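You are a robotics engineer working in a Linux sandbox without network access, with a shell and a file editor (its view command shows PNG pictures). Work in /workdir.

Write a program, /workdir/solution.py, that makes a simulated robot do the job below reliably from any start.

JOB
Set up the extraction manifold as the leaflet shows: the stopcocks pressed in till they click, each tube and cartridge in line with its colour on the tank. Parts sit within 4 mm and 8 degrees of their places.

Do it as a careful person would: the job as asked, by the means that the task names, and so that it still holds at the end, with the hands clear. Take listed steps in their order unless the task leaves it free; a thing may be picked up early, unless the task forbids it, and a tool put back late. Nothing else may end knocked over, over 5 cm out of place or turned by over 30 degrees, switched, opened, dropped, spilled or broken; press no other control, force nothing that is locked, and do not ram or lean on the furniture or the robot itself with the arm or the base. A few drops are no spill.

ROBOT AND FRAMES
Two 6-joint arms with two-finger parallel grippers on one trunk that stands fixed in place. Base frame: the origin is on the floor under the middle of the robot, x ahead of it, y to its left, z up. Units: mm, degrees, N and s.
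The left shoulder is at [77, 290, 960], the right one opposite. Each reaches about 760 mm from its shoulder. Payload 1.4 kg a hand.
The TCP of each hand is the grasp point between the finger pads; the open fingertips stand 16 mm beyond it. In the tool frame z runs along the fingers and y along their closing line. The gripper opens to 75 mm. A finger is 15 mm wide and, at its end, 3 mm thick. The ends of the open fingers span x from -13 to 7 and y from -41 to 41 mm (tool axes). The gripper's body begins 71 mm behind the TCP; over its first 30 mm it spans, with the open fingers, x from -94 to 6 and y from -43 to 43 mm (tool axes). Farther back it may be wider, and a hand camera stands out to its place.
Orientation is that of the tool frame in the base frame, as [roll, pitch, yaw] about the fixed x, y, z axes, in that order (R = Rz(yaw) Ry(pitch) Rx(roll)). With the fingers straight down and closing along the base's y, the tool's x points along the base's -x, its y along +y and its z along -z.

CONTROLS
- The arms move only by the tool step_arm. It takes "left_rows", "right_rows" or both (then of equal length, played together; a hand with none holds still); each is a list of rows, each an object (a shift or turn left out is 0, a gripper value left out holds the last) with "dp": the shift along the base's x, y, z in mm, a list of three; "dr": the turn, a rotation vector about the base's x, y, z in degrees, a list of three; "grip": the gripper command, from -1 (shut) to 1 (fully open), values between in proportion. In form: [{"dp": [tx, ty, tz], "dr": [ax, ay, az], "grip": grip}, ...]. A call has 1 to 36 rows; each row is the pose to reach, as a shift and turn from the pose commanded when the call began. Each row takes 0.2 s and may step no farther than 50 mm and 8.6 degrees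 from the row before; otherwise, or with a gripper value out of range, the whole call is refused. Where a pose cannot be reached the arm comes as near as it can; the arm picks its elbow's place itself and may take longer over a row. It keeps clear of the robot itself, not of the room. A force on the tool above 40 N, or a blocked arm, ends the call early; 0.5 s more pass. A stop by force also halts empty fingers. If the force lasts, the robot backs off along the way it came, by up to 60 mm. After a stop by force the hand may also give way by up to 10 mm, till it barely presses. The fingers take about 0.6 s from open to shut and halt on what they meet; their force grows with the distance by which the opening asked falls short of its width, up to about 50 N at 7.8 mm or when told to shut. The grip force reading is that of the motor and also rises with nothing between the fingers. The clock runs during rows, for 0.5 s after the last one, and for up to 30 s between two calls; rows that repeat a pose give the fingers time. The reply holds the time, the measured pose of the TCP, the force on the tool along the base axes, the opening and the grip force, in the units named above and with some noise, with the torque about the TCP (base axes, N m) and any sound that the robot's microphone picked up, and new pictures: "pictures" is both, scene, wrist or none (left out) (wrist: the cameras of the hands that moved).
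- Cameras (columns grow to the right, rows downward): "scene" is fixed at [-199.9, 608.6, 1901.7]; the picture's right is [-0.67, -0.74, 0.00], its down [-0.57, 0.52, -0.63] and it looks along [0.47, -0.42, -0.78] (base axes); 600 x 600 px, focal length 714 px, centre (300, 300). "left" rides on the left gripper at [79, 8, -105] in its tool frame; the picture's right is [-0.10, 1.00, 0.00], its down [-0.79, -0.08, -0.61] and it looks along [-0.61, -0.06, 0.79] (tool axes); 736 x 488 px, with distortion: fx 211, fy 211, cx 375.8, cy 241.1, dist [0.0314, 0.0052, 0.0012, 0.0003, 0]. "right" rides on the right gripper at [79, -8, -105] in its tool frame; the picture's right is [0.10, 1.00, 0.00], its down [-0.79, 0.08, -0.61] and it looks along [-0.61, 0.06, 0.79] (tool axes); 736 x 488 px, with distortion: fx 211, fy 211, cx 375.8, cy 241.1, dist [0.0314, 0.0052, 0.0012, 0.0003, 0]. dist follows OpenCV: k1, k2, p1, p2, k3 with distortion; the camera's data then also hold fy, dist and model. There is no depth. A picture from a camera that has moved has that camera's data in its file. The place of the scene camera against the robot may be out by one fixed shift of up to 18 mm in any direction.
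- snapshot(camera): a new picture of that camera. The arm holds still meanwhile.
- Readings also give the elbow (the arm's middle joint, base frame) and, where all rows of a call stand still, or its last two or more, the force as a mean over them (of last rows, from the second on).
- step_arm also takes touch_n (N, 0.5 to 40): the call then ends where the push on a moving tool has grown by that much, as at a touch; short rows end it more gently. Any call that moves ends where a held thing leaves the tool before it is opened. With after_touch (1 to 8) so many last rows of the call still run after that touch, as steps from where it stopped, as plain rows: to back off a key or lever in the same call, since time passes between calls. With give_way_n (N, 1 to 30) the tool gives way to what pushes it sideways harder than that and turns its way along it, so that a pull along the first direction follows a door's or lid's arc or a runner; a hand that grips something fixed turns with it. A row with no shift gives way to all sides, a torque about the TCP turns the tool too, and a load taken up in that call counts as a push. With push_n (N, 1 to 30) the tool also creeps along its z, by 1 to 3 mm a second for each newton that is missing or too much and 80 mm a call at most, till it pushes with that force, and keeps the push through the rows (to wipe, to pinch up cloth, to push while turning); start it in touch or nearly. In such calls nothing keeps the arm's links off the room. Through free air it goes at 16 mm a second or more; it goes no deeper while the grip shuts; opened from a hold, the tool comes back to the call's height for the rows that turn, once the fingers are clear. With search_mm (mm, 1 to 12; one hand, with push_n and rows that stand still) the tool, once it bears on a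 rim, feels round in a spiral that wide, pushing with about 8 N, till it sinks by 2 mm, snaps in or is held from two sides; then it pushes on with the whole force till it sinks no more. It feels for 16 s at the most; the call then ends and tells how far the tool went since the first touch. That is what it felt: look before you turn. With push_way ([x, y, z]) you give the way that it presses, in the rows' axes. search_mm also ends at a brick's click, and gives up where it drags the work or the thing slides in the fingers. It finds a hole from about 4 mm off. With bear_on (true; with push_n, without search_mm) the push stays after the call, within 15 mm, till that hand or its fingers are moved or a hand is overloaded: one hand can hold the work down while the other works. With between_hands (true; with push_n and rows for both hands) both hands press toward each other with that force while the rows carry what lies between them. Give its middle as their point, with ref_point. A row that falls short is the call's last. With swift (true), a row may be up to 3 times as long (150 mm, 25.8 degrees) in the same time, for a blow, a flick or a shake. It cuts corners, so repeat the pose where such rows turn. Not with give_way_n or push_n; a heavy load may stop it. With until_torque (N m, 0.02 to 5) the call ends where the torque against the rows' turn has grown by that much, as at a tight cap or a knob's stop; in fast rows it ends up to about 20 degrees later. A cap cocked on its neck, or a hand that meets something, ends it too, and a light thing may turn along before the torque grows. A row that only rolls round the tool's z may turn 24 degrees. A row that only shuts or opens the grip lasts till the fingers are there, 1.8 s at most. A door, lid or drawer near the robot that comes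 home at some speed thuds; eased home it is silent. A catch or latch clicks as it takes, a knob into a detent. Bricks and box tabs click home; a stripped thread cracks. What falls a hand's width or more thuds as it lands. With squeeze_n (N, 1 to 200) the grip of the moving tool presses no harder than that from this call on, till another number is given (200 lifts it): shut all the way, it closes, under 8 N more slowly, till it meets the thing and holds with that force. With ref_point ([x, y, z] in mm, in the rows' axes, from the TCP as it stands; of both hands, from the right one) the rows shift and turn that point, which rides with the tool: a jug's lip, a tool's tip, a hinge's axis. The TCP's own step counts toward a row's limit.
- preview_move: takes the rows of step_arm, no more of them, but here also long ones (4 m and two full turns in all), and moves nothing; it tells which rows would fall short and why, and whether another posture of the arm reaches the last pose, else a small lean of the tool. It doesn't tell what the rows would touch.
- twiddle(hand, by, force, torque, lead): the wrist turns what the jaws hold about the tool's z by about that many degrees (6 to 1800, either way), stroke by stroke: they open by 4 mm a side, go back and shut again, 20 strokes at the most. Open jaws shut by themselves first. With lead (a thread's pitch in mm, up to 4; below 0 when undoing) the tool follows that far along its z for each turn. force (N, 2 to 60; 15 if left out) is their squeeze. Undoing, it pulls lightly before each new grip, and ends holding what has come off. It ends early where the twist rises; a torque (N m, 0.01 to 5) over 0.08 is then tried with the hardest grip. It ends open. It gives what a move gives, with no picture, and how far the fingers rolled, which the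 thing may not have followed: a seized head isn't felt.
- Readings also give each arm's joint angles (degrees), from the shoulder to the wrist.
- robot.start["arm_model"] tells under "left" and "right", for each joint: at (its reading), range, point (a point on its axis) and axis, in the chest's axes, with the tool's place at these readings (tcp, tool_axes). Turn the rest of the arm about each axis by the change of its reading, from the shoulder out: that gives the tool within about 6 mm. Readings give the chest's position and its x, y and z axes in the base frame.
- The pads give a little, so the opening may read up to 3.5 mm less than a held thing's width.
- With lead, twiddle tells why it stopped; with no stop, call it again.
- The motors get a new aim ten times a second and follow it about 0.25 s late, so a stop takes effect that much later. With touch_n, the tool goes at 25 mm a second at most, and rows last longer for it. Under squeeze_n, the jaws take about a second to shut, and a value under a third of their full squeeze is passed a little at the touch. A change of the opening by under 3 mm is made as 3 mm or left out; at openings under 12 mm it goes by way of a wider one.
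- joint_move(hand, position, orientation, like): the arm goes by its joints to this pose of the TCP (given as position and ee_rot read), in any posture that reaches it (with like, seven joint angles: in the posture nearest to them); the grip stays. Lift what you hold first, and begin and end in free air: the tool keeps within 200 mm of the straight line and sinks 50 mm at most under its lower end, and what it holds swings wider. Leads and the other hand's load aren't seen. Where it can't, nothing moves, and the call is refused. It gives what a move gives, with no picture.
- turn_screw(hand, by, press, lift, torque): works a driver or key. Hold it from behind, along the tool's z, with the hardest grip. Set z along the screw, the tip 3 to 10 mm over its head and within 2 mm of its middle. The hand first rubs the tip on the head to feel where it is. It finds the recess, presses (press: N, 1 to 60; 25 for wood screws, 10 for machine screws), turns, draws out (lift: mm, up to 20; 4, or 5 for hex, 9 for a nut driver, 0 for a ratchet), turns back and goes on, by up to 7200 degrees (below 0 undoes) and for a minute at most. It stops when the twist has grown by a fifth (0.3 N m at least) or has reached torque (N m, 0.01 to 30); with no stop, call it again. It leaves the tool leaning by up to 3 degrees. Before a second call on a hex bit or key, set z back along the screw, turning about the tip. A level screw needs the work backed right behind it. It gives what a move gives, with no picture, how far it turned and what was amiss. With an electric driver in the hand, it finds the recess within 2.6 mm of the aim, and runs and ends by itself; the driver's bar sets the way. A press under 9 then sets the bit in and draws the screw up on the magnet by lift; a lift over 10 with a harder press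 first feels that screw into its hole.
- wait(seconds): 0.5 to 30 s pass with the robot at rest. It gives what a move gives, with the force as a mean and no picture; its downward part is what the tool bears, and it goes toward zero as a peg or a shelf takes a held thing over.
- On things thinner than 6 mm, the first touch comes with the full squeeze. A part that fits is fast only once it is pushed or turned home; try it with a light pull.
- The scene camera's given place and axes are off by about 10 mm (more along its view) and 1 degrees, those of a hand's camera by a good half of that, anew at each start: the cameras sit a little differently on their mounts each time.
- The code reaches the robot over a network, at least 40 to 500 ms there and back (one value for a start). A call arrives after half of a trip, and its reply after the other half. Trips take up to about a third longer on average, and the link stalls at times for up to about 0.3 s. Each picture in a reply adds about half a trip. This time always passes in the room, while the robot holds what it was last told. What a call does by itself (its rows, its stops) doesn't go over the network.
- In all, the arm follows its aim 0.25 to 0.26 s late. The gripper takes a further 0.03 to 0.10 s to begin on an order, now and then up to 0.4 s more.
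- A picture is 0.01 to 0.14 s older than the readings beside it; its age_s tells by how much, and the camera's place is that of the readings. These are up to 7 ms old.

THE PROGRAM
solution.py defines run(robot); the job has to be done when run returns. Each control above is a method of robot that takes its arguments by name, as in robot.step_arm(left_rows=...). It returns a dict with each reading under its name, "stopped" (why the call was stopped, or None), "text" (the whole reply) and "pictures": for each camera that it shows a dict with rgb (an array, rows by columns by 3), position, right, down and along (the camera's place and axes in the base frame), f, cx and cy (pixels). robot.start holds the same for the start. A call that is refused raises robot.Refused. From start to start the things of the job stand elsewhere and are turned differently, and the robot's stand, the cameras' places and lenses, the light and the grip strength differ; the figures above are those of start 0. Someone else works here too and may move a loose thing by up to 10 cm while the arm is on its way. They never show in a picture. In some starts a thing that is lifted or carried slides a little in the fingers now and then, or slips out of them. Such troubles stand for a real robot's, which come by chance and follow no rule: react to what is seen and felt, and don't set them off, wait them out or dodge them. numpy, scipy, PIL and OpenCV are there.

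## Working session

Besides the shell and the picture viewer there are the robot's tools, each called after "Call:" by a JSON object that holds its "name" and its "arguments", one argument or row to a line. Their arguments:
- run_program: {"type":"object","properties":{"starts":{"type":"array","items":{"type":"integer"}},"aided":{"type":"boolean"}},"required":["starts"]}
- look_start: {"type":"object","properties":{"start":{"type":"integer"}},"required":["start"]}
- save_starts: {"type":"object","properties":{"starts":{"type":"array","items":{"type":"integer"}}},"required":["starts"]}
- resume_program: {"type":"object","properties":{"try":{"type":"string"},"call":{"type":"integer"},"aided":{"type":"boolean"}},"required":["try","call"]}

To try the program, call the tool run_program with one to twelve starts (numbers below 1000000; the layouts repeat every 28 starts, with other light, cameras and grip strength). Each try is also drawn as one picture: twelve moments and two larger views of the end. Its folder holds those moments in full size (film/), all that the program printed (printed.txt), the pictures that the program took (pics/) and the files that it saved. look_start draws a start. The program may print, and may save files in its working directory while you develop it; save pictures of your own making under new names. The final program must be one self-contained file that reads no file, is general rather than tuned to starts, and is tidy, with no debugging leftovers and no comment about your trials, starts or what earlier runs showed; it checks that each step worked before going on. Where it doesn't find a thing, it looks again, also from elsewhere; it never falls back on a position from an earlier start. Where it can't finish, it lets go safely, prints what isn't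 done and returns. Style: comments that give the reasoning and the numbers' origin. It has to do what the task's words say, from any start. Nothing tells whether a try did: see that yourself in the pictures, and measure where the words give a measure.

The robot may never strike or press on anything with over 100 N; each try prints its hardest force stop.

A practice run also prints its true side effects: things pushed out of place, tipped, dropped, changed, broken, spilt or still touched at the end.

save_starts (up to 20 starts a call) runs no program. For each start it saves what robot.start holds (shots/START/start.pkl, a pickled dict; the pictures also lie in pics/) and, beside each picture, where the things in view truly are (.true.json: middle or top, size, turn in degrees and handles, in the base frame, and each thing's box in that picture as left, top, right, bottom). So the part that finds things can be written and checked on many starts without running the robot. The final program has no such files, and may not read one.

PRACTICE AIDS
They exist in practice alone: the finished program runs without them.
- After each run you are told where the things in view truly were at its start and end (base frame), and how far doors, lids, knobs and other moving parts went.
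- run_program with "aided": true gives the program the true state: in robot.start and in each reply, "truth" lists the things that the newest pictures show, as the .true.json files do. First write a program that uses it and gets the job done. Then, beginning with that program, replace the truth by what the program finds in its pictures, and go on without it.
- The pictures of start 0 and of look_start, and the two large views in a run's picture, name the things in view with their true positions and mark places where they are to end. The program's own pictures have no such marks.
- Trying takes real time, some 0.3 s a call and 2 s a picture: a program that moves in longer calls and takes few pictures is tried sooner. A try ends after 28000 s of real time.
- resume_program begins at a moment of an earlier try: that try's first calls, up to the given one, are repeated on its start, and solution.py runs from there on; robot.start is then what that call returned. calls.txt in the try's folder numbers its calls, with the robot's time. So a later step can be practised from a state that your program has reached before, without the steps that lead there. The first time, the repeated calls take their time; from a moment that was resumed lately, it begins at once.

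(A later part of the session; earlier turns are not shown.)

```bash
cd /workdir; cat src/d_world.py
```

```text
# ---------------------------------------------------------------- what is known, and how well

class Belief:
    """All that is not known exactly, as the mean and covariance of one Kalman filter."""

    def __init__(self):
        self.mean, self.cov = np.zeros(0), np.zeros((0, 0))

    def add(self, sigmas):
        self.cov = block_diag(self.cov, np.diag(np.square(sigmas)))
        self.mean = np.r_[self.mean, np.zeros(len(sigmas))]
        return slice(len(self.mean) - len(sigmas), len(self.mean))

    def loosen(self, slot, sigmas):
        self.cov[slot, slot] += np.diag(np.square(sigmas))

    def pin(self, indices):
        """Takes these unknowns to be what they are now thought to be."""
        shared = self.cov[indices]
        self.cov -= shared.T @ np.linalg.solve(shared[:, indices] + 0.01 * np.eye(len(indices)), shared)

    def fade(self, slot, keep, sigmas):
        """Keeps that share of what is known of a slot and fills up with fresh doubt."""
        self.mean[slot] *= keep
        self.cov[slot] *= keep
        self.cov[:, slot] *= keep
        self.loosen(slot, np.sqrt(1 - keep ** 2) * np.array(sigmas))


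class Arm:
    """Where an arm's tool and camera truly are, given its readings.

    The readings are off by a shifted base, an offset in each joint, a sag that grows with each joint's load, and a
    small rest that changes as the arm moves. The filter learns all of these from the pictures."""

    REST = [0.6] * 3 + [0.1] * 3
    SOFTNESS = np.array([0, 0.03, 0.03, 0.35, 0.9, 0])     # degrees per N m
    STIFFNESS = np.array([200, 350, 200, 10, 10, 10])      # N m per radian by which a motor is kept from its aim
    MASSES = np.array([1.2, 0.85, 0.46, 0.35, 0.75])       # kg: upper arm, forearm, two wrist links, hand

    def __init__(self, belief, name, start):
        self.belief, self.name = belief, name
        model = start["arm_model"][name]
        self.joints = [k for k, (low, high) in enumerate(model["range"]) if high > low]
        self.zero, self.limits, points, axes = (np.array(model[key], float)[self.joints]
                                                for key in ("at", "range", "point", "axis"))
        chest = frame(start["chest position"], np.transpose(start["chest axes"]))
        self.points, self.axes = apply(chest, points), unit(axes) @ chest[:3, :3].T
        self.home = chest @ frame(model["tcp"], np.transpose(model["tool_axes"]))
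        self.base = belief.add([8, 5, 8, 0.4, 1, 0.2])
        self.offsets = belief.add([1.2, 1.2, 1.2, 2.6, 1.8, 3])
        self.softness = belief.add([0.001, 0.02, 0.02, 0.1, 0.4, 0.001])
        self.mount = belief.add([4, 4, 7, 0.5, 0.5, 0.5])
        self.rest = belief.add(self.REST)
        self.bloom = belief.add([0.15])     # pixels by which light spreads over an edge
        self.held, self.load = None, 0.0
        self.greys = []                     # the table's colour in each of its pictures
        self.reading = self.placed_for = self.last = None
        self.read(start)

    def read(self, reply):
        turn = Rotation.from_euler("xyz", reply[self.name + "_ee_rot"], degrees=True).as_rotvec(degrees=True)
        reading = pose(reply[self.name + "_position"], turn)
        if self.reading is not None:
            step = difference(reading, self.reading)
            # Gear play turns over within the first millimetres of a move; the remainder changes with the posture.
            travel = norm(step[:3]) + 4 * norm(step[3:])
            self.belief.fade(self.rest, np.exp(-0.02 - 0.2 * np.tanh(travel / 4) - travel / 150), self.REST)
        self.reading = reading
        self.angles = np.array(reply[self.name + "_joint angles"], float)[self.joints]
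        self.width = reply[self.name + "_width"]
        self.force = np.array(reply.get(self.name + "_mean force", reply[self.name + "_force"]))
        data = (reply.get("pictures") or {}).get(self.name)
        if data:
            self.lens = inverse(reading) @ frame(data["position"], np.transpose([data[k] for k in ("right", "down", "along")]))

    def links(self, angles):
        """For rows of joint angles: the tool's pose, and a point and the axis of each joint."""
        turns = pose(self.points, (angles - self.zero)[..., None] * self.axes) @ pose(-self.points)
        for k in range(1, 6):
            turns[:, k] = turns[:, k - 1] @ turns[:, k]
        axes = np.einsum("nkij,kj->nki", turns[..., :3, :3], self.axes)
        return turns[:, 5] @ self.home, np.einsum("nkij,kj->nki", turns[..., :3, :3], self.points) + turns[..., :3, 3], axes

    def torques(self, angles):
        tool, points, axes = self.links(angles)
        centres = np.concatenate([(points[:, 1:4] + points[:, 2:5]) / 2, points[:, 5:],
                                  apply(tool, [(-44, 0, -110), (0, 0, 0)])], 1)
        weights = -9.81e-3 * np.outer(np.r_[self.MASSES, self.load], Z)
        moments = np.cross(centres[:, None] - points[:, :, None], weights)
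        return np.einsum("njlk,njk,jl->nj", moments, axes, np.triu(np.ones((6, 6)), -1))

    def true_angles(self, angles):
        mean = self.belief.mean
        return angles + mean[self.offsets] + (self.SOFTNESS + mean[self.softness]) * self.torques(angles)

    def stand(self):
        return moved(pose(self.points[0]), self.belief.mean[self.base]) @ pose(-self.points[0])

    def error(self, angles):
        """What turns a read pose into the true one, at rows of joint angles."""
        return self.stand() @ self.links(self.true_angles(angles))[0] @ inverse(self.links(angles)[0])

    def place(self):
        """The tool's true pose, and its twist per unit of each unknown."""
        state = np.r_[self.belief.mean, self.angles, self.reading.ravel(), self.load].tobytes()
        if state != self.placed_for:
            angles, stand = self.angles[None], self.stand()
            _, points, axes = self.links(self.true_angles(angles))
            points, spins = apply(stand, points[0]), np.radians(axes[0] @ stand[:3, :3].T)
            T = moved(self.error(angles)[0] @ self.reading, self.belief.mean[self.rest])
            rate = np.zeros((6, len(self.belief.mean)))
            rate[:, self.base] = twists(points[0], np.eye(3))
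            rate[:, self.offsets] = np.hstack([np.cross(points, spins), spins]).T
            rate[:, self.softness] = rate[:, self.offsets] * self.torques(angles)
            rate[:, self.rest] = twists(T[:3, 3], np.eye(3))
            self.placed_for, self.placed = state, (T, rate)
        return self.placed[0].copy(), self.placed[1].copy()

    def pose(self):
        return self.place()[0]

    def camera(self):
        T, rate = self.place()
        T = T @ self.lens @ pose(*self.belief.mean[self.mount].reshape(2, 3))
        rate[:, self.mount] = twists(T[:3, 3], T)
        return T, rate

    def solve(self, goals):
        """The joint angles that bring the true tool to each goal, and by how many mm each is missed."""
        angles = np.tile(self.angles, (len(goals), 1))
        scale = np.array([1, 1, 1, 3.5, 3.5, 3.5])      # a degree counts as its arc at the hand's length
        for k in range(24):
            if k in (0, 12):
                wanted = inverse(self.error(angles)) @ goals
            tool, points, axes = self.links(angles)
            miss = difference(wanted, tool) * scale
            rate = np.concatenate([np.cross(np.radians(axes), tool[:, None, :3, 3] - points), axes], 2) * scale
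            step = np.linalg.solve(rate @ rate.swapaxes(1, 2) + 0.02 * np.eye(6), rate @ miss[..., None])[..., 0]
            step *= np.minimum(1, 20 / (np.abs(step).max(1, keepdims=True) + 1e-9))
            # Ten degrees are kept spare at each joint's ends, for steering and for a part that has swung in the fingers.
            angles = np.clip(angles + step, self.limits[:, 0] + 10, self.limits[:, 1] - 10)
        return angles, norm(miss, axis=1)

    def slack(self, goals):
        """By how many mm the arm is short of full stretch at each goal. Minus infinity beyond a joint's range."""
        angles, miss = self.solve(goals)
        tool, points, _ = self.links(angles)
        wrists = (inverse(self.error(angles)) @ goals @ inverse(tool) @ pose(points[:, 3]))[:, :3, 3]
        slack = norm(np.diff(self.points[1:4], axis=0), axis=1).sum() - norm(wrists - points[:, 1], axis=1)
        return np.where((miss < 1) | (slack < 3), slack, -np.inf)


class Thing:
    """A rigid thing that rests on the table, on another thing, or in a hand."""

    def __init__(self, world, name, shape, play=0.0):
        self.belief, self.name, self.shape = world.belief, name, shape
        self.play = play        # how many mm a touch may shift it on what it rests on
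        self.slot = self.belief.add([0.02] * 6)
        self.parent, self.local = None, np.eye(4)
        self.found = False
        self.whereabouts = []   # while it is not found: where it may be, as arguments of put
        self.small = len(shape.marks) == 1              # mostly white or clear, and told by its one coloured piece
        self.votes = np.zeros((len(shape.marks), 3))    # how blue, green and yellow its marks have looked
        world.things.append(self)

    def put(self, parent, local, sigmas):
        """Expects it at that pose on the parent, give or take that many mm and degrees along its own axes."""
        self.parent, self.local = parent, local
        self.belief.fade(self.slot, 0, sigmas)

    def turn_frame(self, turn):
        """Turns the frame of a round thing about its axis. Its doubt is much the same every way round."""
        self.local = self.local @ pose(*self.belief.mean[self.slot].reshape(2, 3)) @ turn
        self.belief.mean[self.slot] = 0
        axes = block_diag(turn[:3, :3], turn[:3, :3])
        self.belief.cov[self.slot] = axes.T @ self.belief.cov[self.slot]
        self.belief.cov[:, self.slot] = self.belief.cov[:, self.slot] @ axes

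    def loosen(self, sigmas):
        self.belief.loosen(self.slot, sigmas)

    def jolt(self):
        """Allows for a touch, which may have shifted it and all that it rests on."""
        self.loosen(self.play * np.array([1, 1, 0.1, 0.05, 0.05, 0.5]))
        if isinstance(self.parent, Thing):
            self.parent.jolt()

    def place(self):
        T, rate = self.parent.place() if self.parent else (np.eye(4), np.zeros((6, len(self.belief.mean))))
        expected = T @ self.local
        T = expected @ pose(*self.belief.mean[self.slot].reshape(2, 3))
        rate[:, self.slot] = twists(T[:3, 3], expected)
        return T, rate

    def pose(self):
        T = self.local @ pose(*self.belief.mean[self.slot].reshape(2, 3))
        return self.parent.pose() @ T if self.parent else T

    def lose(self):
        """Gives up its place. Someone may have moved it by up to 100 mm, on the table or onto a board."""
        T = self.pose()
        level = pose(np.r_[T[:2, 3], TABLE + MAT / 2], heading_of(T[:3, 0]) * Z)
        self.whereabouts.insert(0, (None, level, [55, 55, 4, 1, 1, 20]))
        self.put(None, T, [0.02] * 6)
        self.found = False

    def carrier(self):
        """The arm that it moves with, if any."""
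        return self.parent.carrier() if isinstance(self.parent, Thing) else self.parent

    def colour(self, mark=0):
        return self.votes[mark].argmax()

    def known(self):
        return self.found and (not isinstance(self.parent, Thing) or self.parent.known())


class World:
    """Fits the things' outlines to the pictures, and thereby the arms' errors too."""

    def __init__(self):
        self.belief, self.things = Belief(), []
        self.random = np.random.default_rng(0)

    def obstacles(self, *but):
        """Shape and pose of all that is known, but for these things and the things of these hands."""
        return [(thing.shape, thing.pose()) for thing in self.things
                if thing.known() and thing not in but and thing.carrier() not in but]

    def hidden(self, eye, points, owners):
        """Which points, each on the thing with that index, cannot be seen from the eye."""
        hidden = np.zeros(len(points), bool)
        for index, thing in enumerate(self.things):
            if thing.known():
                back = inverse(thing.pose())
                hidden |= thing.shape.hides(apply(back, eye), apply(back, points), np.where(owners == index, -0.3, 0.5))
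        return hidden

    def outlines(self, camera, picture, things):
        """For the edge points that the camera should see: owner, place, pixel, normal, tone, and how many pixels
        each moves along its normal per mm."""
        eye, back = camera[:3, 3], inverse(camera)
        rows = [np.zeros((0, 11))]
        for thing in things:
            T = thing.pose()
            own = thing.shape.outline(apply(inverse(T), eye))
            rows.append(np.column_stack([apply(T, own[:, :3]), own[:, 3:6] @ T[:3, :3].T, own[:, 6:9] @ T[:3, :3].T,
                                         own[:, 9], np.full(len(own), self.things.index(thing))]))
        rows = np.vstack(rows)
        seen = apply(back, rows[:, :3])
        # Beyond 480 mm the parts are too few pixels wide to tell one edge from the next.
        rows = rows[(seen[:, 2] > 30) & (norm(seen, axis=1) < 480) & picture.shows(picture.pixels(seen))]
        rows = rows[~self.hidden(eye, rows[:, :3], rows[:, 10])]
        places = rows[:, :3]
        pixels = picture.pixels(apply(back, places))
        slopes = np.stack([(picture.pixels(apply(back, places + 0.1 * axis)) - pixels) / 0.1 for axis in (X, Y, Z)], 2)
        normals = unit(np.einsum("nij,nj->ni", slopes, rows[:, 3:6]))[:, ::-1] * (1, -1)
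        normals *= np.sign(np.einsum("ni,nij,nj->n", normals, slopes, rows[:, 6:9]))[:, None]
        return rows[:, 10].astype(int), places, pixels, normals, rows[:, 9].astype(int), np.einsum("ni,nij->nj", normals, slopes)

    def fit(self, arm, picture, things, prior, widest):
        """One update of the filter, iterated from the present mean with a narrowing search for each edge.

        Returns the new covariance and, for each thing, how many edge points were due and how many agree."""
        belief = self.belief
        information = inverse(belief.cov)
        for narrowing in (1, 0.8, 0.55, 0.35, 0.2, 0.1, 0.1):
            camera, camera_rate = arm.camera()
            owners, places, pixels, normals, tones, slopes = self.outlines(camera, picture, things)
            total, pull, tally = information.copy(), information @ (prior - belief.mean), {}
            for index in np.unique(owners):
                thing, own = self.things[index], owners == index
                rate = np.vstack([thing.place()[1] - camera_rate, np.eye(len(prior))[arm.bloom]])
                rows = np.column_stack([slopes[own], np.cross(places[own], slopes[own]), np.ones(own.sum())])
                doubt = np.sqrt(((rows @ (rate @ belief.cov @ rate.T)) * rows).sum(1))
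                spread = np.hypot(np.minimum(1.3 * doubt, widest) * narrowing, 0.8)
< truncated lines 279-295 >
... rate = np.linalg.solve(twists(T[:3, 3], np.eye(3)), rate - arm.camera()[1])
        return rate, rate @ self.belief.cov @ rate.T

    def best_step(self, arm, picture, things, slot, steps, usual=np.inf):
        """Tries out steps of a slot's unknowns that are too long for the fit, which would catch on the wrong edges.

        Returns the one that suits the picture best, the less so the more it exceeds the usual length, and whether
        it does so far better than staying."""
        camera, camera_rate = arm.camera()
        _, places, pixels, normals, tones, slopes = self.outlines(camera, picture, things)
        if len(places) < 15:
            return np.zeros(6), False
        rows = np.column_stack([slopes, np.cross(places, slopes)]) @ (things[0].place()[1] - camera_rate)[:, slot]
        steps = np.vstack([np.zeros(6), steps])
        shifts = steps @ rows.T
        support = picture.support(pixels, normals, tones, shifts)
        lengths = norm(steps, axis=1)
        best = (support - 0.1 * lengths - (lengths / usual) ** 2).argmax()
        # What is within a pixel, the fit finds by itself.
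        return steps[best], support[best] > 1.2 * support[(shifts ** 2).mean(1) < 1].max() + 4

    def absorb(self, arm, picture, skip):
        """Learns from all the standing things whose outlines can be foreseen well. Returns the share of each that agrees."""
        belief, eye, shares = self.belief, arm.camera()[0][:3, 3], {}
        things = [thing for thing in self.things if thing.known() and not thing.carrier() and thing not in skip and
                  np.sqrt(np.trace(self.doubt(arm, thing)[1][:3, :3])) < 0.04 * norm(thing.pose()[:3, 3] - eye)]
        # After a long move the arm is some 2 mm, and up to 6 mm, from where it is thought to be.
        step, called_for = self.best_step(arm, picture, things, arm.rest, grid(*[np.arange(-6, 7.0)] * 3, [0], [0], [0]), 2)
        if called_for:
            belief.mean[arm.rest] += step
            belief.cov[arm.rest, arm.rest] += np.outer(step, step) / 9 + np.diag([0.4] * 3 + [0] * 3)
        prior, things = belief.mean, things + [arm.fingers]
        while True:
            belief.mean = prior
            cov, tally = self.fit(arm, picture, things, prior, 8)
            shares.update({thing: agree / due for thing, (due, agree) in tally.items() if due >= 10})
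            # What has been moved would only mislead: fit again without it.
            astray = [thing for thing in things if shares.get(thing, 1) < 0.35]
            if not astray:
                belief.cov = cov
                return shares
            things = [thing for thing in things if thing not in astray]

    def follow(self, part, arms):
        """Fits a held part to these arms' last pictures.

        A poor fit means that it has slid, or swung on touching something. Then a fan of such slips is tried as well."""
        belief, results = self.belief, []
        part.slacken(0.3)
        mean, cov, slips = belief.mean, belief.cov, part.slips()
        turns = [(swing, 0) for swing in range(-15, 16, 5)] + [(0, -4), (0, 4)] * part.keyed
        for slip in [None] + [(down, 0, *turn) for down in (0, 4, 9) for turn in turns]:
            belief.mean, belief.cov, counts = mean.copy(), cov.copy(), np.zeros(2)
            if slip:
                belief.mean[part.slot] += slip @ slips
                part.slacken(2.5, 1.5, 2)
                part.loosen([0.4, 0.4, 0.4, 1, 1, 2 * part.keyed])
            for arm in arms:
                belief.cov, tally = self.fit(arm, arm.last, [part], belief.mean, 8)
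                counts += tally.get(part, (0, 0))
            due, agree = counts
            if not slip:
                usual = due + 10
            # A slip has to fit clearly better than none, and the more so the greater it is.
            odds = 0.08 + 0.005 * np.abs(slip).sum() if slip else 0
            results.append(((agree - due / 2) / usual - odds, belief.mean, belief.cov))
            if not slip and agree > 0.7 * due:
                break
        _, belief.mean, belief.cov = max(results, key=lambda result: result[0])

    def family(self, thing):
        return [thing] + [member for child in self.things if child.parent is thing and child.found
                          for member in self.family(child)]

    def guesses(self, arm, picture, thing, count):
        """The poses within its doubt at which a thing's marks suit the picture best, in the camera's frame."""
        T, back = thing.pose(), inverse(arm.camera()[0])
        marks = [(apply(inverse(T) @ member.pose(), place), look, sign)
                 for member in self.family(thing) for place, look, sign in member.shape.marks]
        kinds = [(look, sign) for _, look, sign in marks]
        maps = {look: cv2.GaussianBlur(picture.looks[look], (0, 0), 1.5) for look, _ in kinds}
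        root = np.linalg.cholesky(self.doubt(arm, thing)[1])

        def score(draws):
            poses, total = (back @ moved(T, draws @ root.T))[:, :3], -0.002 * (draws ** 2).sum(1)
            for place, look, sign in marks:
                pixels = picture.pixels(poses @ np.r_[place, 1])
                column, row = np.clip(pixels.round(), 0, picture.size - 1).astype(int).T
                total += sign * np.where(picture.shows(pixels), maps[look][row, column], 0.3) / kinds.count((look, sign)) ** 0.5
            return total

        draws = self.random.uniform(-2, 2, (count, 6))
        draws = draws[np.argsort(-score(draws))[:600]]
        # Each of the best climbs by itself, so that a row's likeness to itself one place on cannot win.
        for size in np.geomspace(8, 1, 12):
            trials = draws + self.random.normal(size=(12,) + draws.shape) * np.minimum(
                size * np.array([1, 1, 1, 0.5, 0.5, 0.5]) / np.diag(root), 0.5) * (np.arange(12) > 0)[:, None, None]
            scores = score(trials.reshape(-1, 6)).reshape(12, -1)
            draws = trials[scores.argmax(0), np.arange(len(draws))]
        steps, best = (draws @ root.T)[np.argsort(-scores.max(0))], []
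        while len(steps) and len(best) < 3:
            best.append(back @ moved(T, steps[0]))
            steps = steps[norm((steps - steps[0]) * (1, 1, 0.3, 0.3, 0.3, 1), axis=1) > 10]
        return best

    def search(self, arm, picture, thing, count=150000):
        """Looks for a thing anywhere within its doubt. Returns whether it was found."""
        belief, was_found = self.belief, thing.found
        prior, results = belief.mean, []
        thing.found = True
        for guess in self.guesses(arm, picture, thing, count):
            belief.mean = prior
            for _ in range(3):
                rate, cov = self.doubt(arm, thing)
                belief.mean = belief.mean + belief.cov @ rate.T @ np.linalg.solve(
                    cov, difference(arm.camera()[0] @ guess, thing.pose()))
            # The marks place it to within some 5 mm; its edges do the rest.
            for size in (5, 3, 2, 1):
                steps = self.random.normal(size=(3000, 6)) * size * (1, 1, 1, 0.4, 0.4, 0.4)
                belief.mean[thing.slot] += self.best_step(arm, picture, self.family(thing), thing.slot, steps)[0]
            cov, tally = self.fit(arm, picture, self.family(thing), prior, 2.5)
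            due, agree = np.sum([(0, 0)] + list(tally.values()), 0)
            results.append((agree - (0.4 * due + 2 if thing.small else 0.55 * due + 8), belief.mean, cov))
        surplus, mean, cov = max(results, key=lambda result: result[0])
        belief.mean, belief.cov, thing.found = (mean, cov, True) if surplus > 0 else (prior, belief.cov, was_found)
        return surplus > 0

    def seek(self, arm, picture, thing):
        """Searches round a thing's place or, if that is not known, at each of its whereabouts."""
        if thing.found:
            return self.search(arm, picture, thing)
        for place in thing.whereabouts:
            thing.put(*place)
            if self.search(arm, picture, thing):
                return True
        return False

    def see(self, arm, data):
        picture, back = Picture(data), inverse(arm.camera()[0])
        table = apply(back, grid(np.arange(330, 660, 15.0), np.arange(-400, 450, 15.0), [TABLE]))
        pixels = picture.pixels(table)
        pixels = pixels[picture.shows(pixels) & (table[:, 2] > 0)]
        if len(pixels) > 100 or not arm.greys:
            arm.greys.append(np.median(picture.sample(pixels[None])[0], 0))
        # The exposure changes from picture to picture, the cast does not. The boards are as red as the table.
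        picture.classify(np.median([grey / grey[0] for grey in arm.greys], 0) * arm.greys[-1][0])
        return picture

    def read_marks(self, arm, picture):
        """Notes the colours of the labels and the bands. Returns for each small part in view whether its colour shows."""
        camera, shown = arm.camera()[0], {}
        marks = [(thing, index, look, apply(thing.pose(), place)) for thing in self.things if thing.known()
                 for index, (place, look, sign) in enumerate(thing.shape.marks) if sign > 0 and look in (RED, COLOURED)]
        places = np.reshape([mark[3] for mark in marks], (-1, 3))
        pixels = picture.pixels(apply(inverse(camera), places))
        # The marks lie inside their parts, so the line of sight is tested from 10 mm beside them on.
        sights = camera[:3, 3] - places
        nearer = places + 10 * sights / norm(sights * (1, 1, 0.35), axis=1, keepdims=True)
        clear = picture.shows(pixels) & ~self.hidden(camera[:3, 3], nearer, np.full(len(places), -1))
        for k in np.flatnonzero(clear):
            (thing, index, look, place), (column, row) = marks[k], pixels[k].round().astype(int)
            red, green, blue = picture.rgb[row, column]
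            # Yellow has half a lead in green and green half a lead in yellow, so the greatest lead tells all three.
            leads = np.array([2 * blue - red - green, 2 * green - red - blue, red + green - 2 * blue])
            thing.votes[index] += leads / (red + green + blue + 40) * (150 / norm(place - camera[:3, 3])) ** 2
            if thing.small:
                shown[thing] = picture.looks[look if look == RED else thing.colour(),
                                             row - 2:row + 3, column - 2:column + 3].max() > 0.7
        return shown


class Hunt:
    """The search for a small part that has fallen and may lie any way up, in all the pictures taken since."""

    def __init__(self, world, part, spot):
        self.world, self.part, self.views = world, part, []
        (self.mark, look, _), = part.shape.marks
        self.look = look if look == RED else part.colour()
        # From the bench's front edge to the leaflet, and up to the top of the lid.
        self.places = grid(np.arange(280, 650, 4.0), spot[1] + np.arange(-280, 281, 4.0), TABLE + np.arange(2, 160, 4.0))

    def add(self, picture, camera):
        """Maps what is pale and what has the part's colour: above 0 in small patches, below 0 where there is none,
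        and 0 in large areas and wherever something known may account for it or hide it."""
        # A tube's milky glass is but a third lighter than the table.
        pale = np.clip(((picture.rgb / picture.GREY).min(2) - 1.1) / 0.3, 0, 1)
        pale, colour = (cv2.GaussianBlur(look, (0, 0), 1) - 0.6 * cv2.GaussianBlur(look, (0, 0), 15) - 0.4
                        for look in (pale, picture.looks[self.look]))
        for shape, T in self.world.obstacles():
            coloured = any(look <= COLOURED and sign > 0 for _, look, sign in shape.marks)
            for hull, _, opaque in shape.solids:
                seen = apply(inverse(camera) @ T, hull.points)
                if opaque and apply(T, hull.points)[:, 2].max() > TABLE + MAT + 3 and seen[:, 2].min() > 20:
                    outline = cv2.convexHull(picture.pixels(seen).round().astype(np.int32))
                    mask = cv2.dilate(cv2.fillConvexPoly(np.zeros(pale.shape, np.uint8), outline, 1), None) > 0
                    # A colour in front of something white still counts.
                    pale[mask], colour[mask] = 0, 0 if coloured else colour[mask].clip(0)
        self.views.append((picture, camera, np.array([pale, colour])))

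    def readings(self, places, layers):
        """For each view, its eye and what its maps have at these places: layer 0 for pale, 1 for the colour."""
        for picture, camera, maps in self.views:
            pixels = picture.pixels(apply(inverse(camera), places))
            column, row = np.moveaxis(np.clip(pixels.round(), 0, picture.size - 1).astype(int), -1, 0)
            yield camera[:3, 3], picture.shows(pixels) * maps[layers, row, column]

    def score(self, poses, count):
        """How much of the maps the part would cover in these poses, reckoned on so many patches of it."""
        shape = self.part.shape
        points, normals, solids = shape.patches(count, self.world.random)
        places, layers = apply(poses, points), (solids == 0).astype(int)
        # A patch counts by the area that it turns to the eye. The coloured piece counts as much as all the rest.
        cover = sum(values * (unit(apply(inverse(poses), [eye]))[:, 0] @ normals.T).clip(0)
                    for eye, values in self.readings(places, layers)) @ (1 / np.bincount(layers)[layers]) / len(self.views)
        # The true pose covers some 0.1. Beside that: it is inside nothing, it rests low, most likely it lies level,
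        # and it hardly stands on its head.
        spine = np.outer(np.linspace(12, shape.corners()[:, 2].max(), 6), Z)
        return (cover + 0.005 * clearance(poses, spine, self.world.obstacles(), 4)
                - 0.0002 * places[..., 2].mean(1) + 0.01 * np.exp(-(poses[:, 2, 2] / 0.1) ** 2) - 0.04 * (poses[:, 2, 2] < -0.6))

    def best(self):
        """Its likeliest pose, or None. Its colour is where lines of sight meet; from there ever fewer poses climb."""
        random, colour = self.world.random, sum(values for _, values in self.readings(self.places, 1))
        places = self.places[np.argsort(-colour)[:min((colour > 0.6).sum(), 1000)]]
        if not len(places):
            return None
        poses = pose(random.choice(places, 3000), Rotation.random(3000, random).as_rotvec(degrees=True))
        for count, size in zip(np.geomspace(3000, 10, 25).astype(int), np.geomspace(24, 1.5, 25)):
            steps = random.normal(size=(int(60 / count ** 0.5) + 2, count, 6)) * size * (0.13, 0.13, 0.13, 1, 1, 1)
            trials = moved(poses[:count], steps)
            # End for end it looks much the same, so that is tried too.
            trials[0], trials[-1] = poses[:count], trials[-1] @ pose(degrees=180 * Y)
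            scores = self.score(trials.reshape(-1, 4, 4) @ pose(-self.mark), int(4000 / count ** 0.5)).reshape(-1, count)
            poses = trials[scores.argmax(0), np.arange(count)][np.argsort(-scores.max(0))]
        return poses[0] @ pose(-self.mark)
```

```bash
cd /workdir; sed -n 272,300p src/d_world.py; cat src/e_hand.py
```

```text
            total, pull, tally = information.copy(), information @ (prior - belief.mean), {}
            for index in np.unique(owners):
                thing, own = self.things[index], owners == index
                rate = np.vstack([thing.place()[1] - camera_rate, np.eye(len(prior))[arm.bloom]])
                rows = np.column_stack([slopes[own], np.cross(places[own], slopes[own]), np.ones(own.sum())])
                doubt = np.sqrt(((rows @ (rate @ belief.cov @ rate.T)) * rows).sum(1))
                spread = np.hypot(np.minimum(1.3 * doubt, widest) * narrowing, 0.8)
                offsets, rows[:, 6] = picture.find_edges(pixels[own], normals[own], tones[own], spread)
                misses = np.nan_to_num(offsets - rows[:, 6] * belief.mean[arm.bloom], nan=1e3)
                noise = np.hypot(0.5 * spread, 0.2 * norm(slopes[own], axis=1))
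                # A thing's edge points share their errors: together they count as 30 at the most.
                weights = min(1, 30 / own.sum()) / (1 + (misses / noise) ** 2 / 2) ** 2 / noise ** 2
                total += rate.T @ (rows.T * weights @ rows) @ rate
                pull += rate.T @ (rows.T @ (weights * misses))
                telling = (tones[own] == VIVID) | (not thing.small)
                tally[thing] = (telling.sum(), (np.abs(misses) < 2 * noise)[telling].sum())
            belief.mean = belief.mean + np.linalg.solve(total, pull)
        cov = inverse(total)
        return (cov + cov.T) / 2, tally

    def doubt(self, arm, thing):
        """The shift and turn of a thing against a camera, per unit of each unknown, and their covariance."""
        T, rate = thing.place()
        rate = np.linalg.solve(twists(T[:3, 3], np.eye(3)), rate - arm.camera()[1])
        return rate, rate @ self.belief.cov @ rate.T

    def best_step(self, arm, picture, things, slot, steps, usual=np.inf):
        """Tries out steps of a slot's unknowns that are too long for the fit, which would catch on the wrong edges.

# ---------------------------------------------------------------- moving the hands

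def hand_pose(position, heading, tilt):
    """The tool with its fingers leaning from straight down by tilt toward heading, and closing level."""
    return pose(position, np.multiply.outer(heading, Z)) @ pose(degrees=np.multiply.outer(180 - np.array(tilt), Y))


def between(start, end, spacing):
    """Poses along the straight way from start to end, at most that many mm, or a quarter as many degrees, apart."""
    step = difference(end, start)
    count = int(max(norm(step[:3]), 4 * norm(step[3:])) / spacing) + 1
    return moved(start, np.outer(np.arange(1, count + 1) / count, step))


class Hand(Arm):
    """An arm that moves its true tool, as the filter knows it, and keeps off the things that are known."""

    # A straight elbow has to swing far for a millimetre, which jerks the hand. This much slack keeps it bent by 28 degrees.
    SLACK = 16

    def __init__(self, robot, world, name):
        super().__init__(world.belief, name, robot.start)
        self.robot, self.world = robot, world
        self.side = 1 if name == "left" else -1
        self.other, self.calibrated = None, False
        self.fingers = Thing(world, "fingers", finger_shape(self.width))
        self.gripper = Thing(world, "gripper", gripper_shape())
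        for part in (self.fingers, self.gripper):
            part.parent, part.found = self, True
        self.finger_skin, self.gripper_skin = finger_shape(0.02).skin(4), self.gripper.shape.skin(14)

    def send(self, steps, width=None, **options):
        grip = {} if width is None else {"grip": float(np.clip(2 * width / OPEN - 1, -1, 1))}
        rows = [{"dp": step[:3].tolist(), "dr": step[3:].tolist(), **grip} for step in np.array(steps, float)]
        reply = self.robot.step_arm(**{self.name + "_rows": rows}, **options)
        for hand in (self, self.other):
            hand.read(reply)
        self.fingers.shape = finger_shape(self.width)
        part = self.held
        if part and self.width < part.girth / 2:
            self.held, self.load = None, 0
            part.lose()
            raise Setback(f"the {part.name} has slipped out of the fingers")
        if part and any(sound in str(reply.get("heard")) for sound in ("snap", "click")):
            part.clicked = True
        return reply

    def grip(self, width, **options):
        return self.send(np.zeros((2, 6)), width, **options)

    def steps_to(self, goals):
        """The rows that lead to these true poses. They count from the reading, so the arm's present sag is kept."""
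        readings = inverse(self.error(self.solve(goals)[0])) @ moved(goals, -self.belief.mean[self.rest])
        return difference(readings, self.reading)

    def eased(self, goal):
        """The goal, or if that would stretch the arm too far, the goal leant back about the held part's foot."""
        foot = pose((inverse(self.pose()) @ self.held.pose())[:3, 3]) if self.held else np.eye(4)
        axis = unit(np.cross(goal[:3, 3] - self.points[0], Z))
        for _ in range(3):
            lack = self.SLACK - self.slack(goal[None])[0]
            # The wrist is some 260 mm from the foot, so a degree gains 4.5 mm.
            if 0.5 < lack < np.inf:
                goal = moved(goal @ foot, np.r_[0, 0, 0, axis * lack / 4.5]) @ inverse(foot)
        return goal

    def go(self, goal, pace=25, **options):
        """Straight to a pose, at that many mm a row."""
        goal = self.eased(goal)
        while True:
            way = between(self.pose(), goal, pace)
            if self.send(self.steps_to(way[:36]), **options)["stopped"]:
                raise Setback(f"the {self.name} hand has met something on its way")
            if len(way) <= 36:
                return

    def nudge(self, T, step):
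        """Shifts and turns the pose T, which rides with the tool. Two more rows let the joints stop creeping."""
        steps = self.steps_to(between(self.pose(), self.eased(moved(T, step) @ inverse(T) @ self.pose()), 5))
        if self.send(np.vstack([steps, steps[-1], steps[-1]]))["stopped"]:
            raise Setback(f"the {self.name} hand is blocked")

    def settle(self, goal, within):
        """The joints stick and slip by about 1 mm, so this repeats small moves till one of them ends near enough."""
        for _ in range(6):
            step = difference(self.eased(goal), self.pose())
            if norm(step[:2]) < within and abs(step[2]) < 1 + within and norm(step[3:]) < 0.5 + within / 2:
                return
            self.nudge(self.pose(), 0.7 * step)

    def press(self, most):
        """Pushes straight down, harder and harder till the held part clicks in or that force is reached, and eases off.

        The wrist is twenty times as soft as the elbow, so a hand that is just sent lower pushes along its slant and
        tips the tank. Instead each joint is aimed off by what its share of an upright force takes."""
        angles, (tool, points, axes) = self.angles, self.links(self.angles[None])
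        give = np.degrees(np.cross(axes[0], tool[0, :3, 3] - points[0]) / 1000 / self.STIFFNESS[:, None])
        offsets, demand = [np.zeros(6)], np.zeros(3)
        for force in np.arange(0, most, 2.0):
            demand += 2 * Z + (0.2, 0.2, 0.4) * (force * Z - self.force)
            offset = difference(self.links((angles - give @ demand)[None])[0][0], tool[0])
            # With its aim 140 mm or 30 degrees away the arm counts as blocked, and at 40 N it stops.
            share = max(norm(offset[:3]) / 130, norm(offset[3:]) / 28, 1)
            step = difference(moved(tool[0], offset / share), moved(tool[0], offsets[-1]))
            reply = self.send(np.outer([1 / 3, 2 / 3, 1, 1, 1], step))
            if reply["stopped"]:
                return
            # An aim that the arm has not taken up must not be undone.
            if "out of reach" in reply["text"]:
                break
            offsets.append(offset / share)
            if self.held.clicked or share > 1 or norm(self.force) > 34:
                break
        self.send(difference(moved(tool[0], offsets[::-1] + offsets[:1]), moved(tool[0], offsets[-1])))

    def skin(self, width):
        apart = np.sign(self.finger_skin[:, 1:2]) * width / 2 * Y
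        return np.vstack([self.finger_skin + apart, self.gripper_skin])

    def travel(self, goal, width=None, descend=True):
        """Straight, or else up, across and down: the lowest way on which hand and load pass everything by 15 mm."""
        here, obstacles = self.pose(), self.world.obstacles(self)
        points = self.skin(max(self.width, width or 0))
        if self.held:
            points = np.vstack([points, apply(inverse(here) @ self.held.pose(), self.held.shape.skin(12))])
        for level in min(here[2, 3], goal[2, 3]) + np.arange(0, 400, 12):
            up, over = (self.eased(raised(T, max(level - T[2, 3], 0))) for T in (here, goal))
            way = np.concatenate([up[None], between(up, over, 15)])
            room = clearance(way, points, obstacles, 15)
            # Where an end of it lies between things, the way may narrow toward that end, down to 6 mm.
            needs = [max(room[end] - 1, 6) + 0.25 * norm(way[:, :3, 3] - way[end, :3, 3], axis=1) for end in (0, -1)]
            if (room >= np.minimum(np.minimum(*needs), 15)).all():
                break
        else:
            raise Setback(f"the {self.name} hand finds no free way")
        for leg, grip in ((up, None), (over, width), (goal if descend else over, None)):
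            if norm(difference(leg, self.pose())) > 5 or grip:
                self.go(leg, width=grip)

    def opening(self, part, span, T):
        """The opening that leaves the fingers most room at T, toward that span of the part and toward all else."""
        obstacles = self.world.obstacles(self, part)
        return span + 2 * max((3.5, 5, 6.5, 8), key=lambda gap: (
            clearance(T[None], self.skin(span + 2 * gap), obstacles, gap)[0] + gap / 4))

    def let_go(self, part):
        """Opens the fingers and draws them 40 mm back along themselves.

        That way is as free as the grasp was. Going up, they might catch under a cartridge's rim."""
        self.grip(self.opening(part, part.girth, self.pose()))
        self.go(self.pose() @ pose(-40 * Z), 6)

    def picture(self):
        self.last = self.world.see(self, self.send(np.zeros((1, 6)), pictures="wrist")["pictures"][self.name])
        return self.last

    def look(self, *sought):
        """Takes a picture, searches it for the sought things, and learns from all that it shows.

        Returns for each thing in view the share of its outline that is borne out."""
        picture, world = self.picture(), self.world
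        found = [thing for thing in sought if world.seek(self, picture, thing)]
        shares = world.absorb(self, picture, skip=[member for thing in found for member in world.family(thing)])
        # The small parts show few edges; their colour in its place proves as much.
        for part, shown in world.read_marks(self, picture).items():
            shares[part] = max(shares.get(part, 0), int(shown))
        return shares | dict.fromkeys(found, 1)

    def calibrate(self):
        """Finds the camera's true mount from the outline of the open fingers. Returns whether it has."""
        picture, prior = self.picture(), self.belief.mean
        for shift in grid((0, -6, 6), (0, -6, 6)):
            self.belief.mean = prior.copy()
            self.belief.mean[self.mount][:2] += shift
            cov, tally = self.world.fit(self, picture, [self.fingers], prior, 10)
            due, agree = tally[self.fingers]
            if agree > 0.85 * due:
                self.belief.cov, self.calibrated = cov, True
                return True
        self.belief.mean = prior
        return False
```

```bash
cd /workdir; sed -n 1,300p src/f_job.py
```

```text
# ---------------------------------------------------------------- the job

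class Seat:
    """A place for a part, on a base or (with none) on the table."""

    def __init__(self, base, local, entry, port=None, falls=(0,)):
        self.base, self.local = base, local
        self.port = port        # which of the tank's labels tells the colour that belongs here
        self.entry = entry      # how far above it the part first meets what takes it
        self.falls = falls      # how far above it the part may be let go

    def pose(self):
        return self.base.pose() @ self.local if self.base else self.local


class Part(Thing):
    """A thing to be put in. It is gripped on an upright round piece of it."""

    def __init__(self, world, name, shape, girth, height, depth, edge=None, play=0.2, mass=0.0, twist=0.02, squeeze=200):
        super().__init__(world, name, shape, play)
        self.girth = girth      # the diameter of the gripped piece
        self.height = height    # where the tool's axis crosses the part's
        self.depth = depth      # how far beyond the TCP that is
        self.edge = edge        # where along it the fingertips begin when it is taken as it has fallen
        self.mass, self.squeeze = mass, squeeze
        self.twist = twist      # by how many degrees the fingers may turn it as they close or open
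        self.keyed = twist > 1  # whether that turn shows, and so matters
        self.home = self.seat = None    # where it was taken from, and where it is to end
        self.goal = None        # where it is to go next: its seat, unless no one grasp takes it there
        self.fall = 0           # how far above that it is to be let go
        self.clicked = False

    def fallen(self):
        return self.small and not self.parent

    def sits_in(self, seat):
        """Whether it is in that seat, or only so far off that it can be set right where it is."""
        return bool(seat.base) and self.parent is seat.base and norm(difference(self.pose(), seat.pose())[3:]) < 20

    def grasp(self, heading, tilt):
        """The tool in the part's frame, or a stack of such grasps."""
        grasps = hand_pose(self.height * Z, heading, tilt) @ pose(-self.depth * Z)
        if not self.fallen():
            return grasps
        # Where it lies, the fingertips reach 5.5 mm past its axis, which all but takes them to the table. They keep
        # off a stopcock's handle and a cartridge's rim.
        across = grasps[:, :3, 2] * (1, 1, 0)
        past = np.einsum("nki,ni->nk", apply(grasps, FINGERTIP), unit(across)).max(1)
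        grasps = grasps @ pose(np.outer((5.5 - past) / norm(across, axis=1), Z))
        return raised(grasps, self.edge - apply(grasps, FINGERTIP)[..., 2].min(1))

    def span(self, grasps):
        """How far apart fingers that are 15 mm wide first meet it. Closing askew on it, they swivel it square."""
        sine = np.abs(grasps[..., 2, 1]).max(initial=0)
        return (self.girth + 15 * sine) / np.sqrt(1 - sine ** 2)

    def slips(self):
        """Its steps in the fingers, in its own axes: a mm down, a mm forward, a degree of swing, a degree of twist."""
        tool = inverse(self.pose()) @ self.parent.pose()
        across, down = tool[:3, 1], -self.pose()[2, :3]
        return np.array([np.r_[down, 0, 0, 0], np.r_[np.cross(down, across), 0, 0, 0],
                         np.r_[np.cross(apply(tool, self.depth * Z), np.radians(across)), across], np.r_[0, 0, 0, Z]])

    def slacken(self, swing, forward=0.2, down=1):
        """Allows for a slip in the fingers by that many degrees and mm."""
        slips = self.slips() * np.array([[down], [forward], [swing], [0.2 * self.keyed]])
        self.belief.cov[self.slot, self.slot] += slips.T @ slips
        self.loosen([0.15, 0.15, 0.1, 0.15, 0.15, 0])

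    def pass_to(self, hand, T):
        """Notes that it has been gripped at T. The pads centre it between them and set it square to their closing line."""
        gripped = inverse(hand.pose()) @ T @ pose(self.height * Z)
        axis = gripped[:3, 2]
        gripped = moved(gripped, np.r_[-gripped[1, 3] * Y, np.degrees(np.cross(axis, axis * (1, 0, 1)))])
        self.put(hand, gripped @ pose(-self.height * Z), [0.3, 0.3, 0.3, 0.4, 0.4, self.twist])
        self.slacken(1.5, 0.8)

    def lose(self):
        """It may also have dropped into its seat, or back to where it was taken from, turned any way."""
        carried = self.carrier()
        super().lose()
        if self.small:
            self.whereabouts = []
            if not carried:
                self.suspect(self.local)
        sigmas = [0.5, 0.5, 2, 1, 1, 90 if self.keyed else 0.02] if self.small else [12, 12, 8, 4, 3, 8]
        for seat in (self.home, self.seat):
            if seat and seat.base and norm((seat.pose() - self.local)[:2, 3]) < 100:
                self.whereabouts.insert(0, (seat.base, seat.local, sigmas))

    def suspect(self, T):
        """Notes a pose in which a small part may lie or lean. A picture has yet to bear it out."""
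        self.whereabouts.insert(0, (None, T, [2, 2, 2, 5, 5, self.twist]))


# Where a hand looks from, as x, y and z from a spot on the table, heading and tilt; y and heading count outward.
VIEWS = [(-115, 0, 230, 0, 20), (-90, 90, 190, 15, 15), (-90, -170, 200, -30, 30), (-40, -40, 190, 15, 35),
         (-130, -50, 280, 0, 15), (-110, -150, 280, 0, 30), (-110, 120, 260, 0, 30), (10, 30, 260, 0, 25)]
# The camera looks 37 degrees ahead of the fingers, so to see behind and between things they point straight down.
STEEP_VIEWS = [(0, 0, 180, 0, 0), (-10, 130, 170, 0, 0), (-10, -130, 170, -20, 0), (90, 0, 200, 0, -5), (-60, 0, 150, 0, 20)]


class Job:
    def __init__(self, robot):
        world = self.world = World()
        self.left, self.right = self.hands = [Hand(robot, world, name) for name in ("left", "right")]
        self.left.other, self.right.other = self.right, self.left
        self.tank = Thing(world, "tank", tank_shape(), 0.4)
        self.tube_board = Thing(world, "tube board", tube_board_shape(), 0.1)
        self.cartridge_board = Thing(world, "cartridge board", cartridge_board_shape(), 0.1)
        self.boards = [self.tube_board, self.cartridge_board]
        self.rack = Part(world, "rack", rack_shape(), 13.8, 100, 3, play=0.8, mass=0.15, twist=2)
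        self.lid = Part(world, "lid", lid_shape(), 23.8, 55, 0, play=1.0, mass=0.25, twist=2)
        self.tubes = [Part(world, "tube", tube_shape(), 16, 93, 11, 83) for _ in SLOTS]
        self.stopcocks = [Part(world, "stopcock", stopcock_shape(), 12.4, 26, 7, 25.3, twist=12) for _ in SLOTS]
        # A cartridge is held by its thin rim, on the middle of the pads: behind them the rim can catch on a finger.
        self.cartridges = [Part(world, "cartridge", cartridge_shape(), 19.6, 68, 8, 43, squeeze=20) for _ in SLOTS]
        for parts, board, y, z, entry in ((self.tubes, self.tube_board, 0, 0, 40),
                                          (self.cartridges, self.cartridge_board, 0, 0, 36),
                                          (self.stopcocks, self.cartridge_board, COCK_ROW, COCK_FOOT, COCK_TIP)):
            for part, x in zip(parts, SLOTS):
                part.home, part.found = Seat(board, pose((x, y, MAT + z)), entry), True
                part.put(board, part.home.local, [0.3, 0.3, 0.2, 0.3, 0.3, min(part.twist, 2)])
        # The things lie across the bench, the tank in the middle; the search reaches 160 mm and 40 degrees each way.
        for thing, y, z in ((self.tank, 0, 0), (self.tube_board, 300, 0), (self.lid, 300, MAT),
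                            (self.cartridge_board, -300, 0), (self.rack, -300, MAT)):
            thing.whereabouts = [(None, pose((510, y, TABLE + z), -90 * Z), [80, 80, 0.2, 0.05, 0.05, 20])]

    # ------------------------------------------------------------ finding

    def find(self, hand, things, spot, least=2):
        """Looks over the table round a spot from one place after another. What does not show twice is lost."""
        sightings = dict.fromkeys(things, 0)
        hunts = [Hunt(self.world, thing, spot) for thing in things if thing.small and not thing.found]
        for count, (x, y, z, heading, tilt) in enumerate(STEEP_VIEWS + VIEWS if hunts else VIEWS):
            if count >= least and min(sightings.values()) >= 2:
                break
            view = hand_pose((spot[0] + x, spot[1] + hand.side * y, TABLE + z), hand.side * heading, tilt)[None]
            if hand.slack(view)[0] < hand.SLACK or clearance(view, hand.skin(OPEN), self.world.obstacles(hand), 25)[0] < 25:
                continue
            hand.travel(view[0], OPEN)
            if not hand.calibrated and not hand.calibrate():
                continue
            shares = hand.look(*(thing for thing in things if not (thing.small and thing.found)))
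            for thing in things:
                sightings[thing] += shares.get(thing, 0) > 0.6
            for hunt in (hunt for hunt in hunts if not hunt.part.found):
                hunt.add(hand.last, hand.camera()[0])
                if len(hunt.views) >= 3 and (T := hunt.best()) is not None:
                    hunt.part.suspect(T)
        for thing in things:
            if sightings[thing] < 2 and thing.found:
                thing.lose()

    def survey(self):
        """Each hand looks over its side of the table and the middle. Four views apiece teach the arm's errors."""
        for hand, things in ((self.right, (self.cartridge_board, self.rack, self.tank)),
                             (self.left, (self.tube_board, self.lid, self.tank))):
            self.find(hand, things, (510, 300 * hand.side), 4)
            self.park(hand)

    def find_lost(self):
        """The nearer hand looks first, then the other one, as far as they are empty."""
        for thing in self.world.things:
            spot = thing.pose()[:2, 3]
            for hand in sorted(self.hands, key=lambda hand: -hand.side * spot[1]):
                if not thing.found and not hand.held:
                    self.park(hand.other)
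                    self.find(hand, [thing], spot)
            if not thing.found:
                raise Setback(f"the {thing.name} is not found")

    def look(self, hands, *expected):
        """These hands look. The expected things must show, and no loose thing in view may have left its place."""
        best = {}
        for hand in hands:
            for thing, share in hand.look().items():
                best[thing] = max(share, best.get(thing, 0))
        if hands[0].held:
            self.world.follow(hands[0].held, hands)
        loose = [thing for thing in (self.tank, self.rack, self.lid) if thing.parent is None and thing in best]
        # A thing that bears others is borne out by them too.
        gone = [thing for thing in loose if max(best.get(member, 0) for member in self.world.family(thing)) < 0.25]
        # Of a small part only the coloured piece tells, and that may be hidden.
        gone += [thing for thing in expected if (best.get(thing, 1) < 0.25 if thing.small else best.get(thing, 0) < 0.35)]
        if gone:
            gone[0].lose()
            raise Setback(f"the {gone[0].name} is not where it should be")

    def park(self, hand):
        hand.travel(hand_pose((370, 430 * hand.side, 1000), 0, 30))

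    # ------------------------------------------------------------ planning

    def effort(self, hand, part, T, grasps, lift, lean=0, falls=(0,)):
        """For each grasp of the part at T, how awkward it is, and by how much it is best held higher.

        It has to be steered up to `lift` above T, where it may have to lean by that many degrees to be in reach."""
        poses, obstacles = T @ grasps, self.world.obstacles(part, *self.hands)
        # The fingers come from above, so they have to close level, give or take 11 degrees.
        reached = (np.abs(poses[:, 2, 1]) < 0.2) & (poses[:, 2, 2] < 0.1)
        low, high, over_rim = slacks = np.full((3, len(poses)), -np.inf)
        for slack, height in zip(slacks, (0, lift, max(lift, TABLE + TANK_RIM + 15 - T[2, 3]))):
            slack[reached] = hand.slack(raised(poses[reached], height)) - hand.SLACK
        reached = (low > 4) & (high > -4.5 * lean) & (over_rim > -60)
        # The steering is steadier the more the elbow is bent, up to some 45 degrees or 30 mm more slack.
        strain = ((30 - high).clip(0, 30) / 10) ** 2 + (over_rim.clip(max=0) / 12) ** 2
        costs = np.full((len(falls), len(poses)), np.inf)
        for cost, fall in zip(costs, falls):
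            room = clearance(raised(poses[reached], fall), hand.skin(part.span(grasps) + 6), obstacles, 7)
            cost[reached] = np.where(room > 0, 0.3 * (7 - room) ** 2 + max(0.4 * fall, 3 * (fall - 12)), np.inf)
        # Near its shoulder, pointing away from it and downward, the arm presses best.
        outward = poses[:, :3, 3] - hand.points[0]
        askew = (heading_of(poses[:, :3, 1]) - heading_of(outward) + 90) % 360 - 180
        posture = (norm(outward, axis=1) / 250) ** 2 + (askew / 30) ** 2 + 5 * (1 + poses[:, 2, 2]) + (poses[:, 2, 1] / 0.05) ** 2
        return costs.min(0) + strain + posture, np.array(falls)[costs.argmin(0)]

    def ways(self, parts, goal, tilts, swivel):
        """For each hand and part the easiest way to a goal, in reach at both ends and clear of all around: its cost,
        the part, the hand, the goal, the grasp, by how much the part arrives turned, and its fall."""
        headings = np.arange(-90, 270, 10.0)
        grasps = parts[0].grasp(*grid(tilts, headings).T[::-1])
        spins = (headings - headings[:, None] + 180) % 360 - 180
        for hand in self.hands:
            at_goal, falls = (v.reshape(len(tilts), 1, -1) for v in self.effort(
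                hand, parts[0], goal.pose(), grasps, goal.entry + 10, 6, goal.falls))
            for part in parts:
                T, picks = part.pose(), grasps
                if swivel:
                    gripped = pose((part.edge + 5) * Z)
                    picks = gripped @ pose(degrees=swivel * T[2, :3]) @ inverse(gripped) @ grasps
                # Beside a fallen part the fingers may stop 3.5 mm short, on a board's edge say, and still grip it.
                at_pick = self.effort(hand, part, T, picks, 15 if part.sits_in(goal) else 45, 0, [3.5 * part.fallen()])[0]
                total = at_pick.reshape(len(tilts), -1, 1) + at_goal
                if part.fallen() and goal.base:
                    # From a level hand the camera looks up and sees the part against the room's clutter.
                    total += ((tilts[:, None, None] - 50).clip(0) / 7) ** 2
                elif part in self.stopcocks and not part.fallen():
                    # Its handle has to be between the fingers or under them.
                    total[:, (np.abs(headings - 90) > 50) & (np.abs(headings - 90) < 150)] = np.inf
                    # The steeper the hand, the harder it can press: 25 N at 45 degrees, 35 N at 30. A second press needs that.
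                    total += 3 * part.sits_in(goal) * tilts[:, None, None]
                if part.keyed and goal.base:
                    # If need be, a stopcock is set in its port turned, and then turned as far as may be by each new grasp.
                    total += np.where(spins == 0, 0, 300 + np.abs(spins) / (10 if part.fallen() else 1) if part.small else np.inf)
                t, p, s = np.unravel_index(total.argmin(), total.shape)
                yield total.min(), part, hand, goal, picks[t * len(headings) + p], spins[p, s], falls[t, 0, s]

    def easiest(self, parts, goal, tilts, swivel=0):
        return min(self.ways(parts, goal, np.array(tilts, float), swivel), key=lambda way: way[0])

    def rescue(self, part, seat):
        """The way for a fallen part: to its seat if that is easy, or else to the open table, laid so as to make it easy."""
        tilts, lying = range(35, 91, 5), part.local
        direct = self.easiest([part], seat, tilts)
        # On something white, its clear end does not show, so it might be the other way round.
        easy = direct[4][2, 2] < -np.cos(np.radians(72)) and apply(part.pose(), part.edge * Z)[2] < TABLE + MAT + 15
        if np.isfinite(direct[0]) and (easy or part.goal and not part.goal.base):
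            return direct
        spots = grid(range(380, 441, 20), range(-160, 161, 20), [TABLE + part.girth / 2])
        room = clearance(pose(spots), grid(*[range(-50, 51, 10)] * 2, [0]), self.world.obstacles(part, *self.hands), 5)
        spot, places = spots[(room - 0.01 * norm(spots[:, :2] - (410, 0), axis=1)).argmax()], []
        for heading in (90, 115, 140, -90, -115, -140):
            part.local = pose(spot, heading * Z) @ pose(-0.6 * part.edge * X, 90 * Y)
            places.append((self.easiest([part], seat, tilts)[0], heading, Seat(None, part.local, 10, None, (3,))))
        part.local = lying
        for swivel in (0, 25, -25, 50, -50):
            for onward, _, place in sorted(places):
                # Only to be laid elsewhere, it may be taken from either end and either way round.
                way = self.easiest([part], place, np.outer((1, -1), range(45, 136, 15)).ravel(), swivel)
                if np.isfinite(way[0] + onward):
                    return way
        return direct

    def plan(self, parts, seat):
        """Chooses one of the parts, the hand, the grasp, the goal and the fall."""
        fallen = parts[0].fallen()
        best = self.rescue(parts[0], seat) if fallen else self.easiest(parts, seat, range(20, 76, 5))
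        cost, part, hand, goal, grasp, spin, fall = best
        if np.isinf(cost):
            raise Setback(f"the {part.name} or its place is out of reach")
        spin = pose(degrees=spin * Z)
        if not part.keyed:
            # A round part's frame may be turned at will.
            part.turn_frame(inverse(spin))
            grasp = spin @ grasp
        elif fallen or turn_of(spin)[2]:
            goal = Seat(goal.base, goal.local @ spin, goal.entry)
        part.seat, part.goal, part.fall = seat, goal, fall
        return part, hand, grasp

    def detour(self, part, seat):
        """The poses by which a small part goes from its board to the tank: out of its row, and in front of the gauge.

        What is carried low over the open table falls little and stays in reach, should it slip."""
        home = part.home
        if not part.small or home.base not in self.boards or seat is home:
            return np.zeros((0, 4, 4))
        out, front = raised(home.pose(), 45), pose(-100 * self.tank.pose()[:3, 1]) @ seat.pose()
        if part not in self.stopcocks:
```

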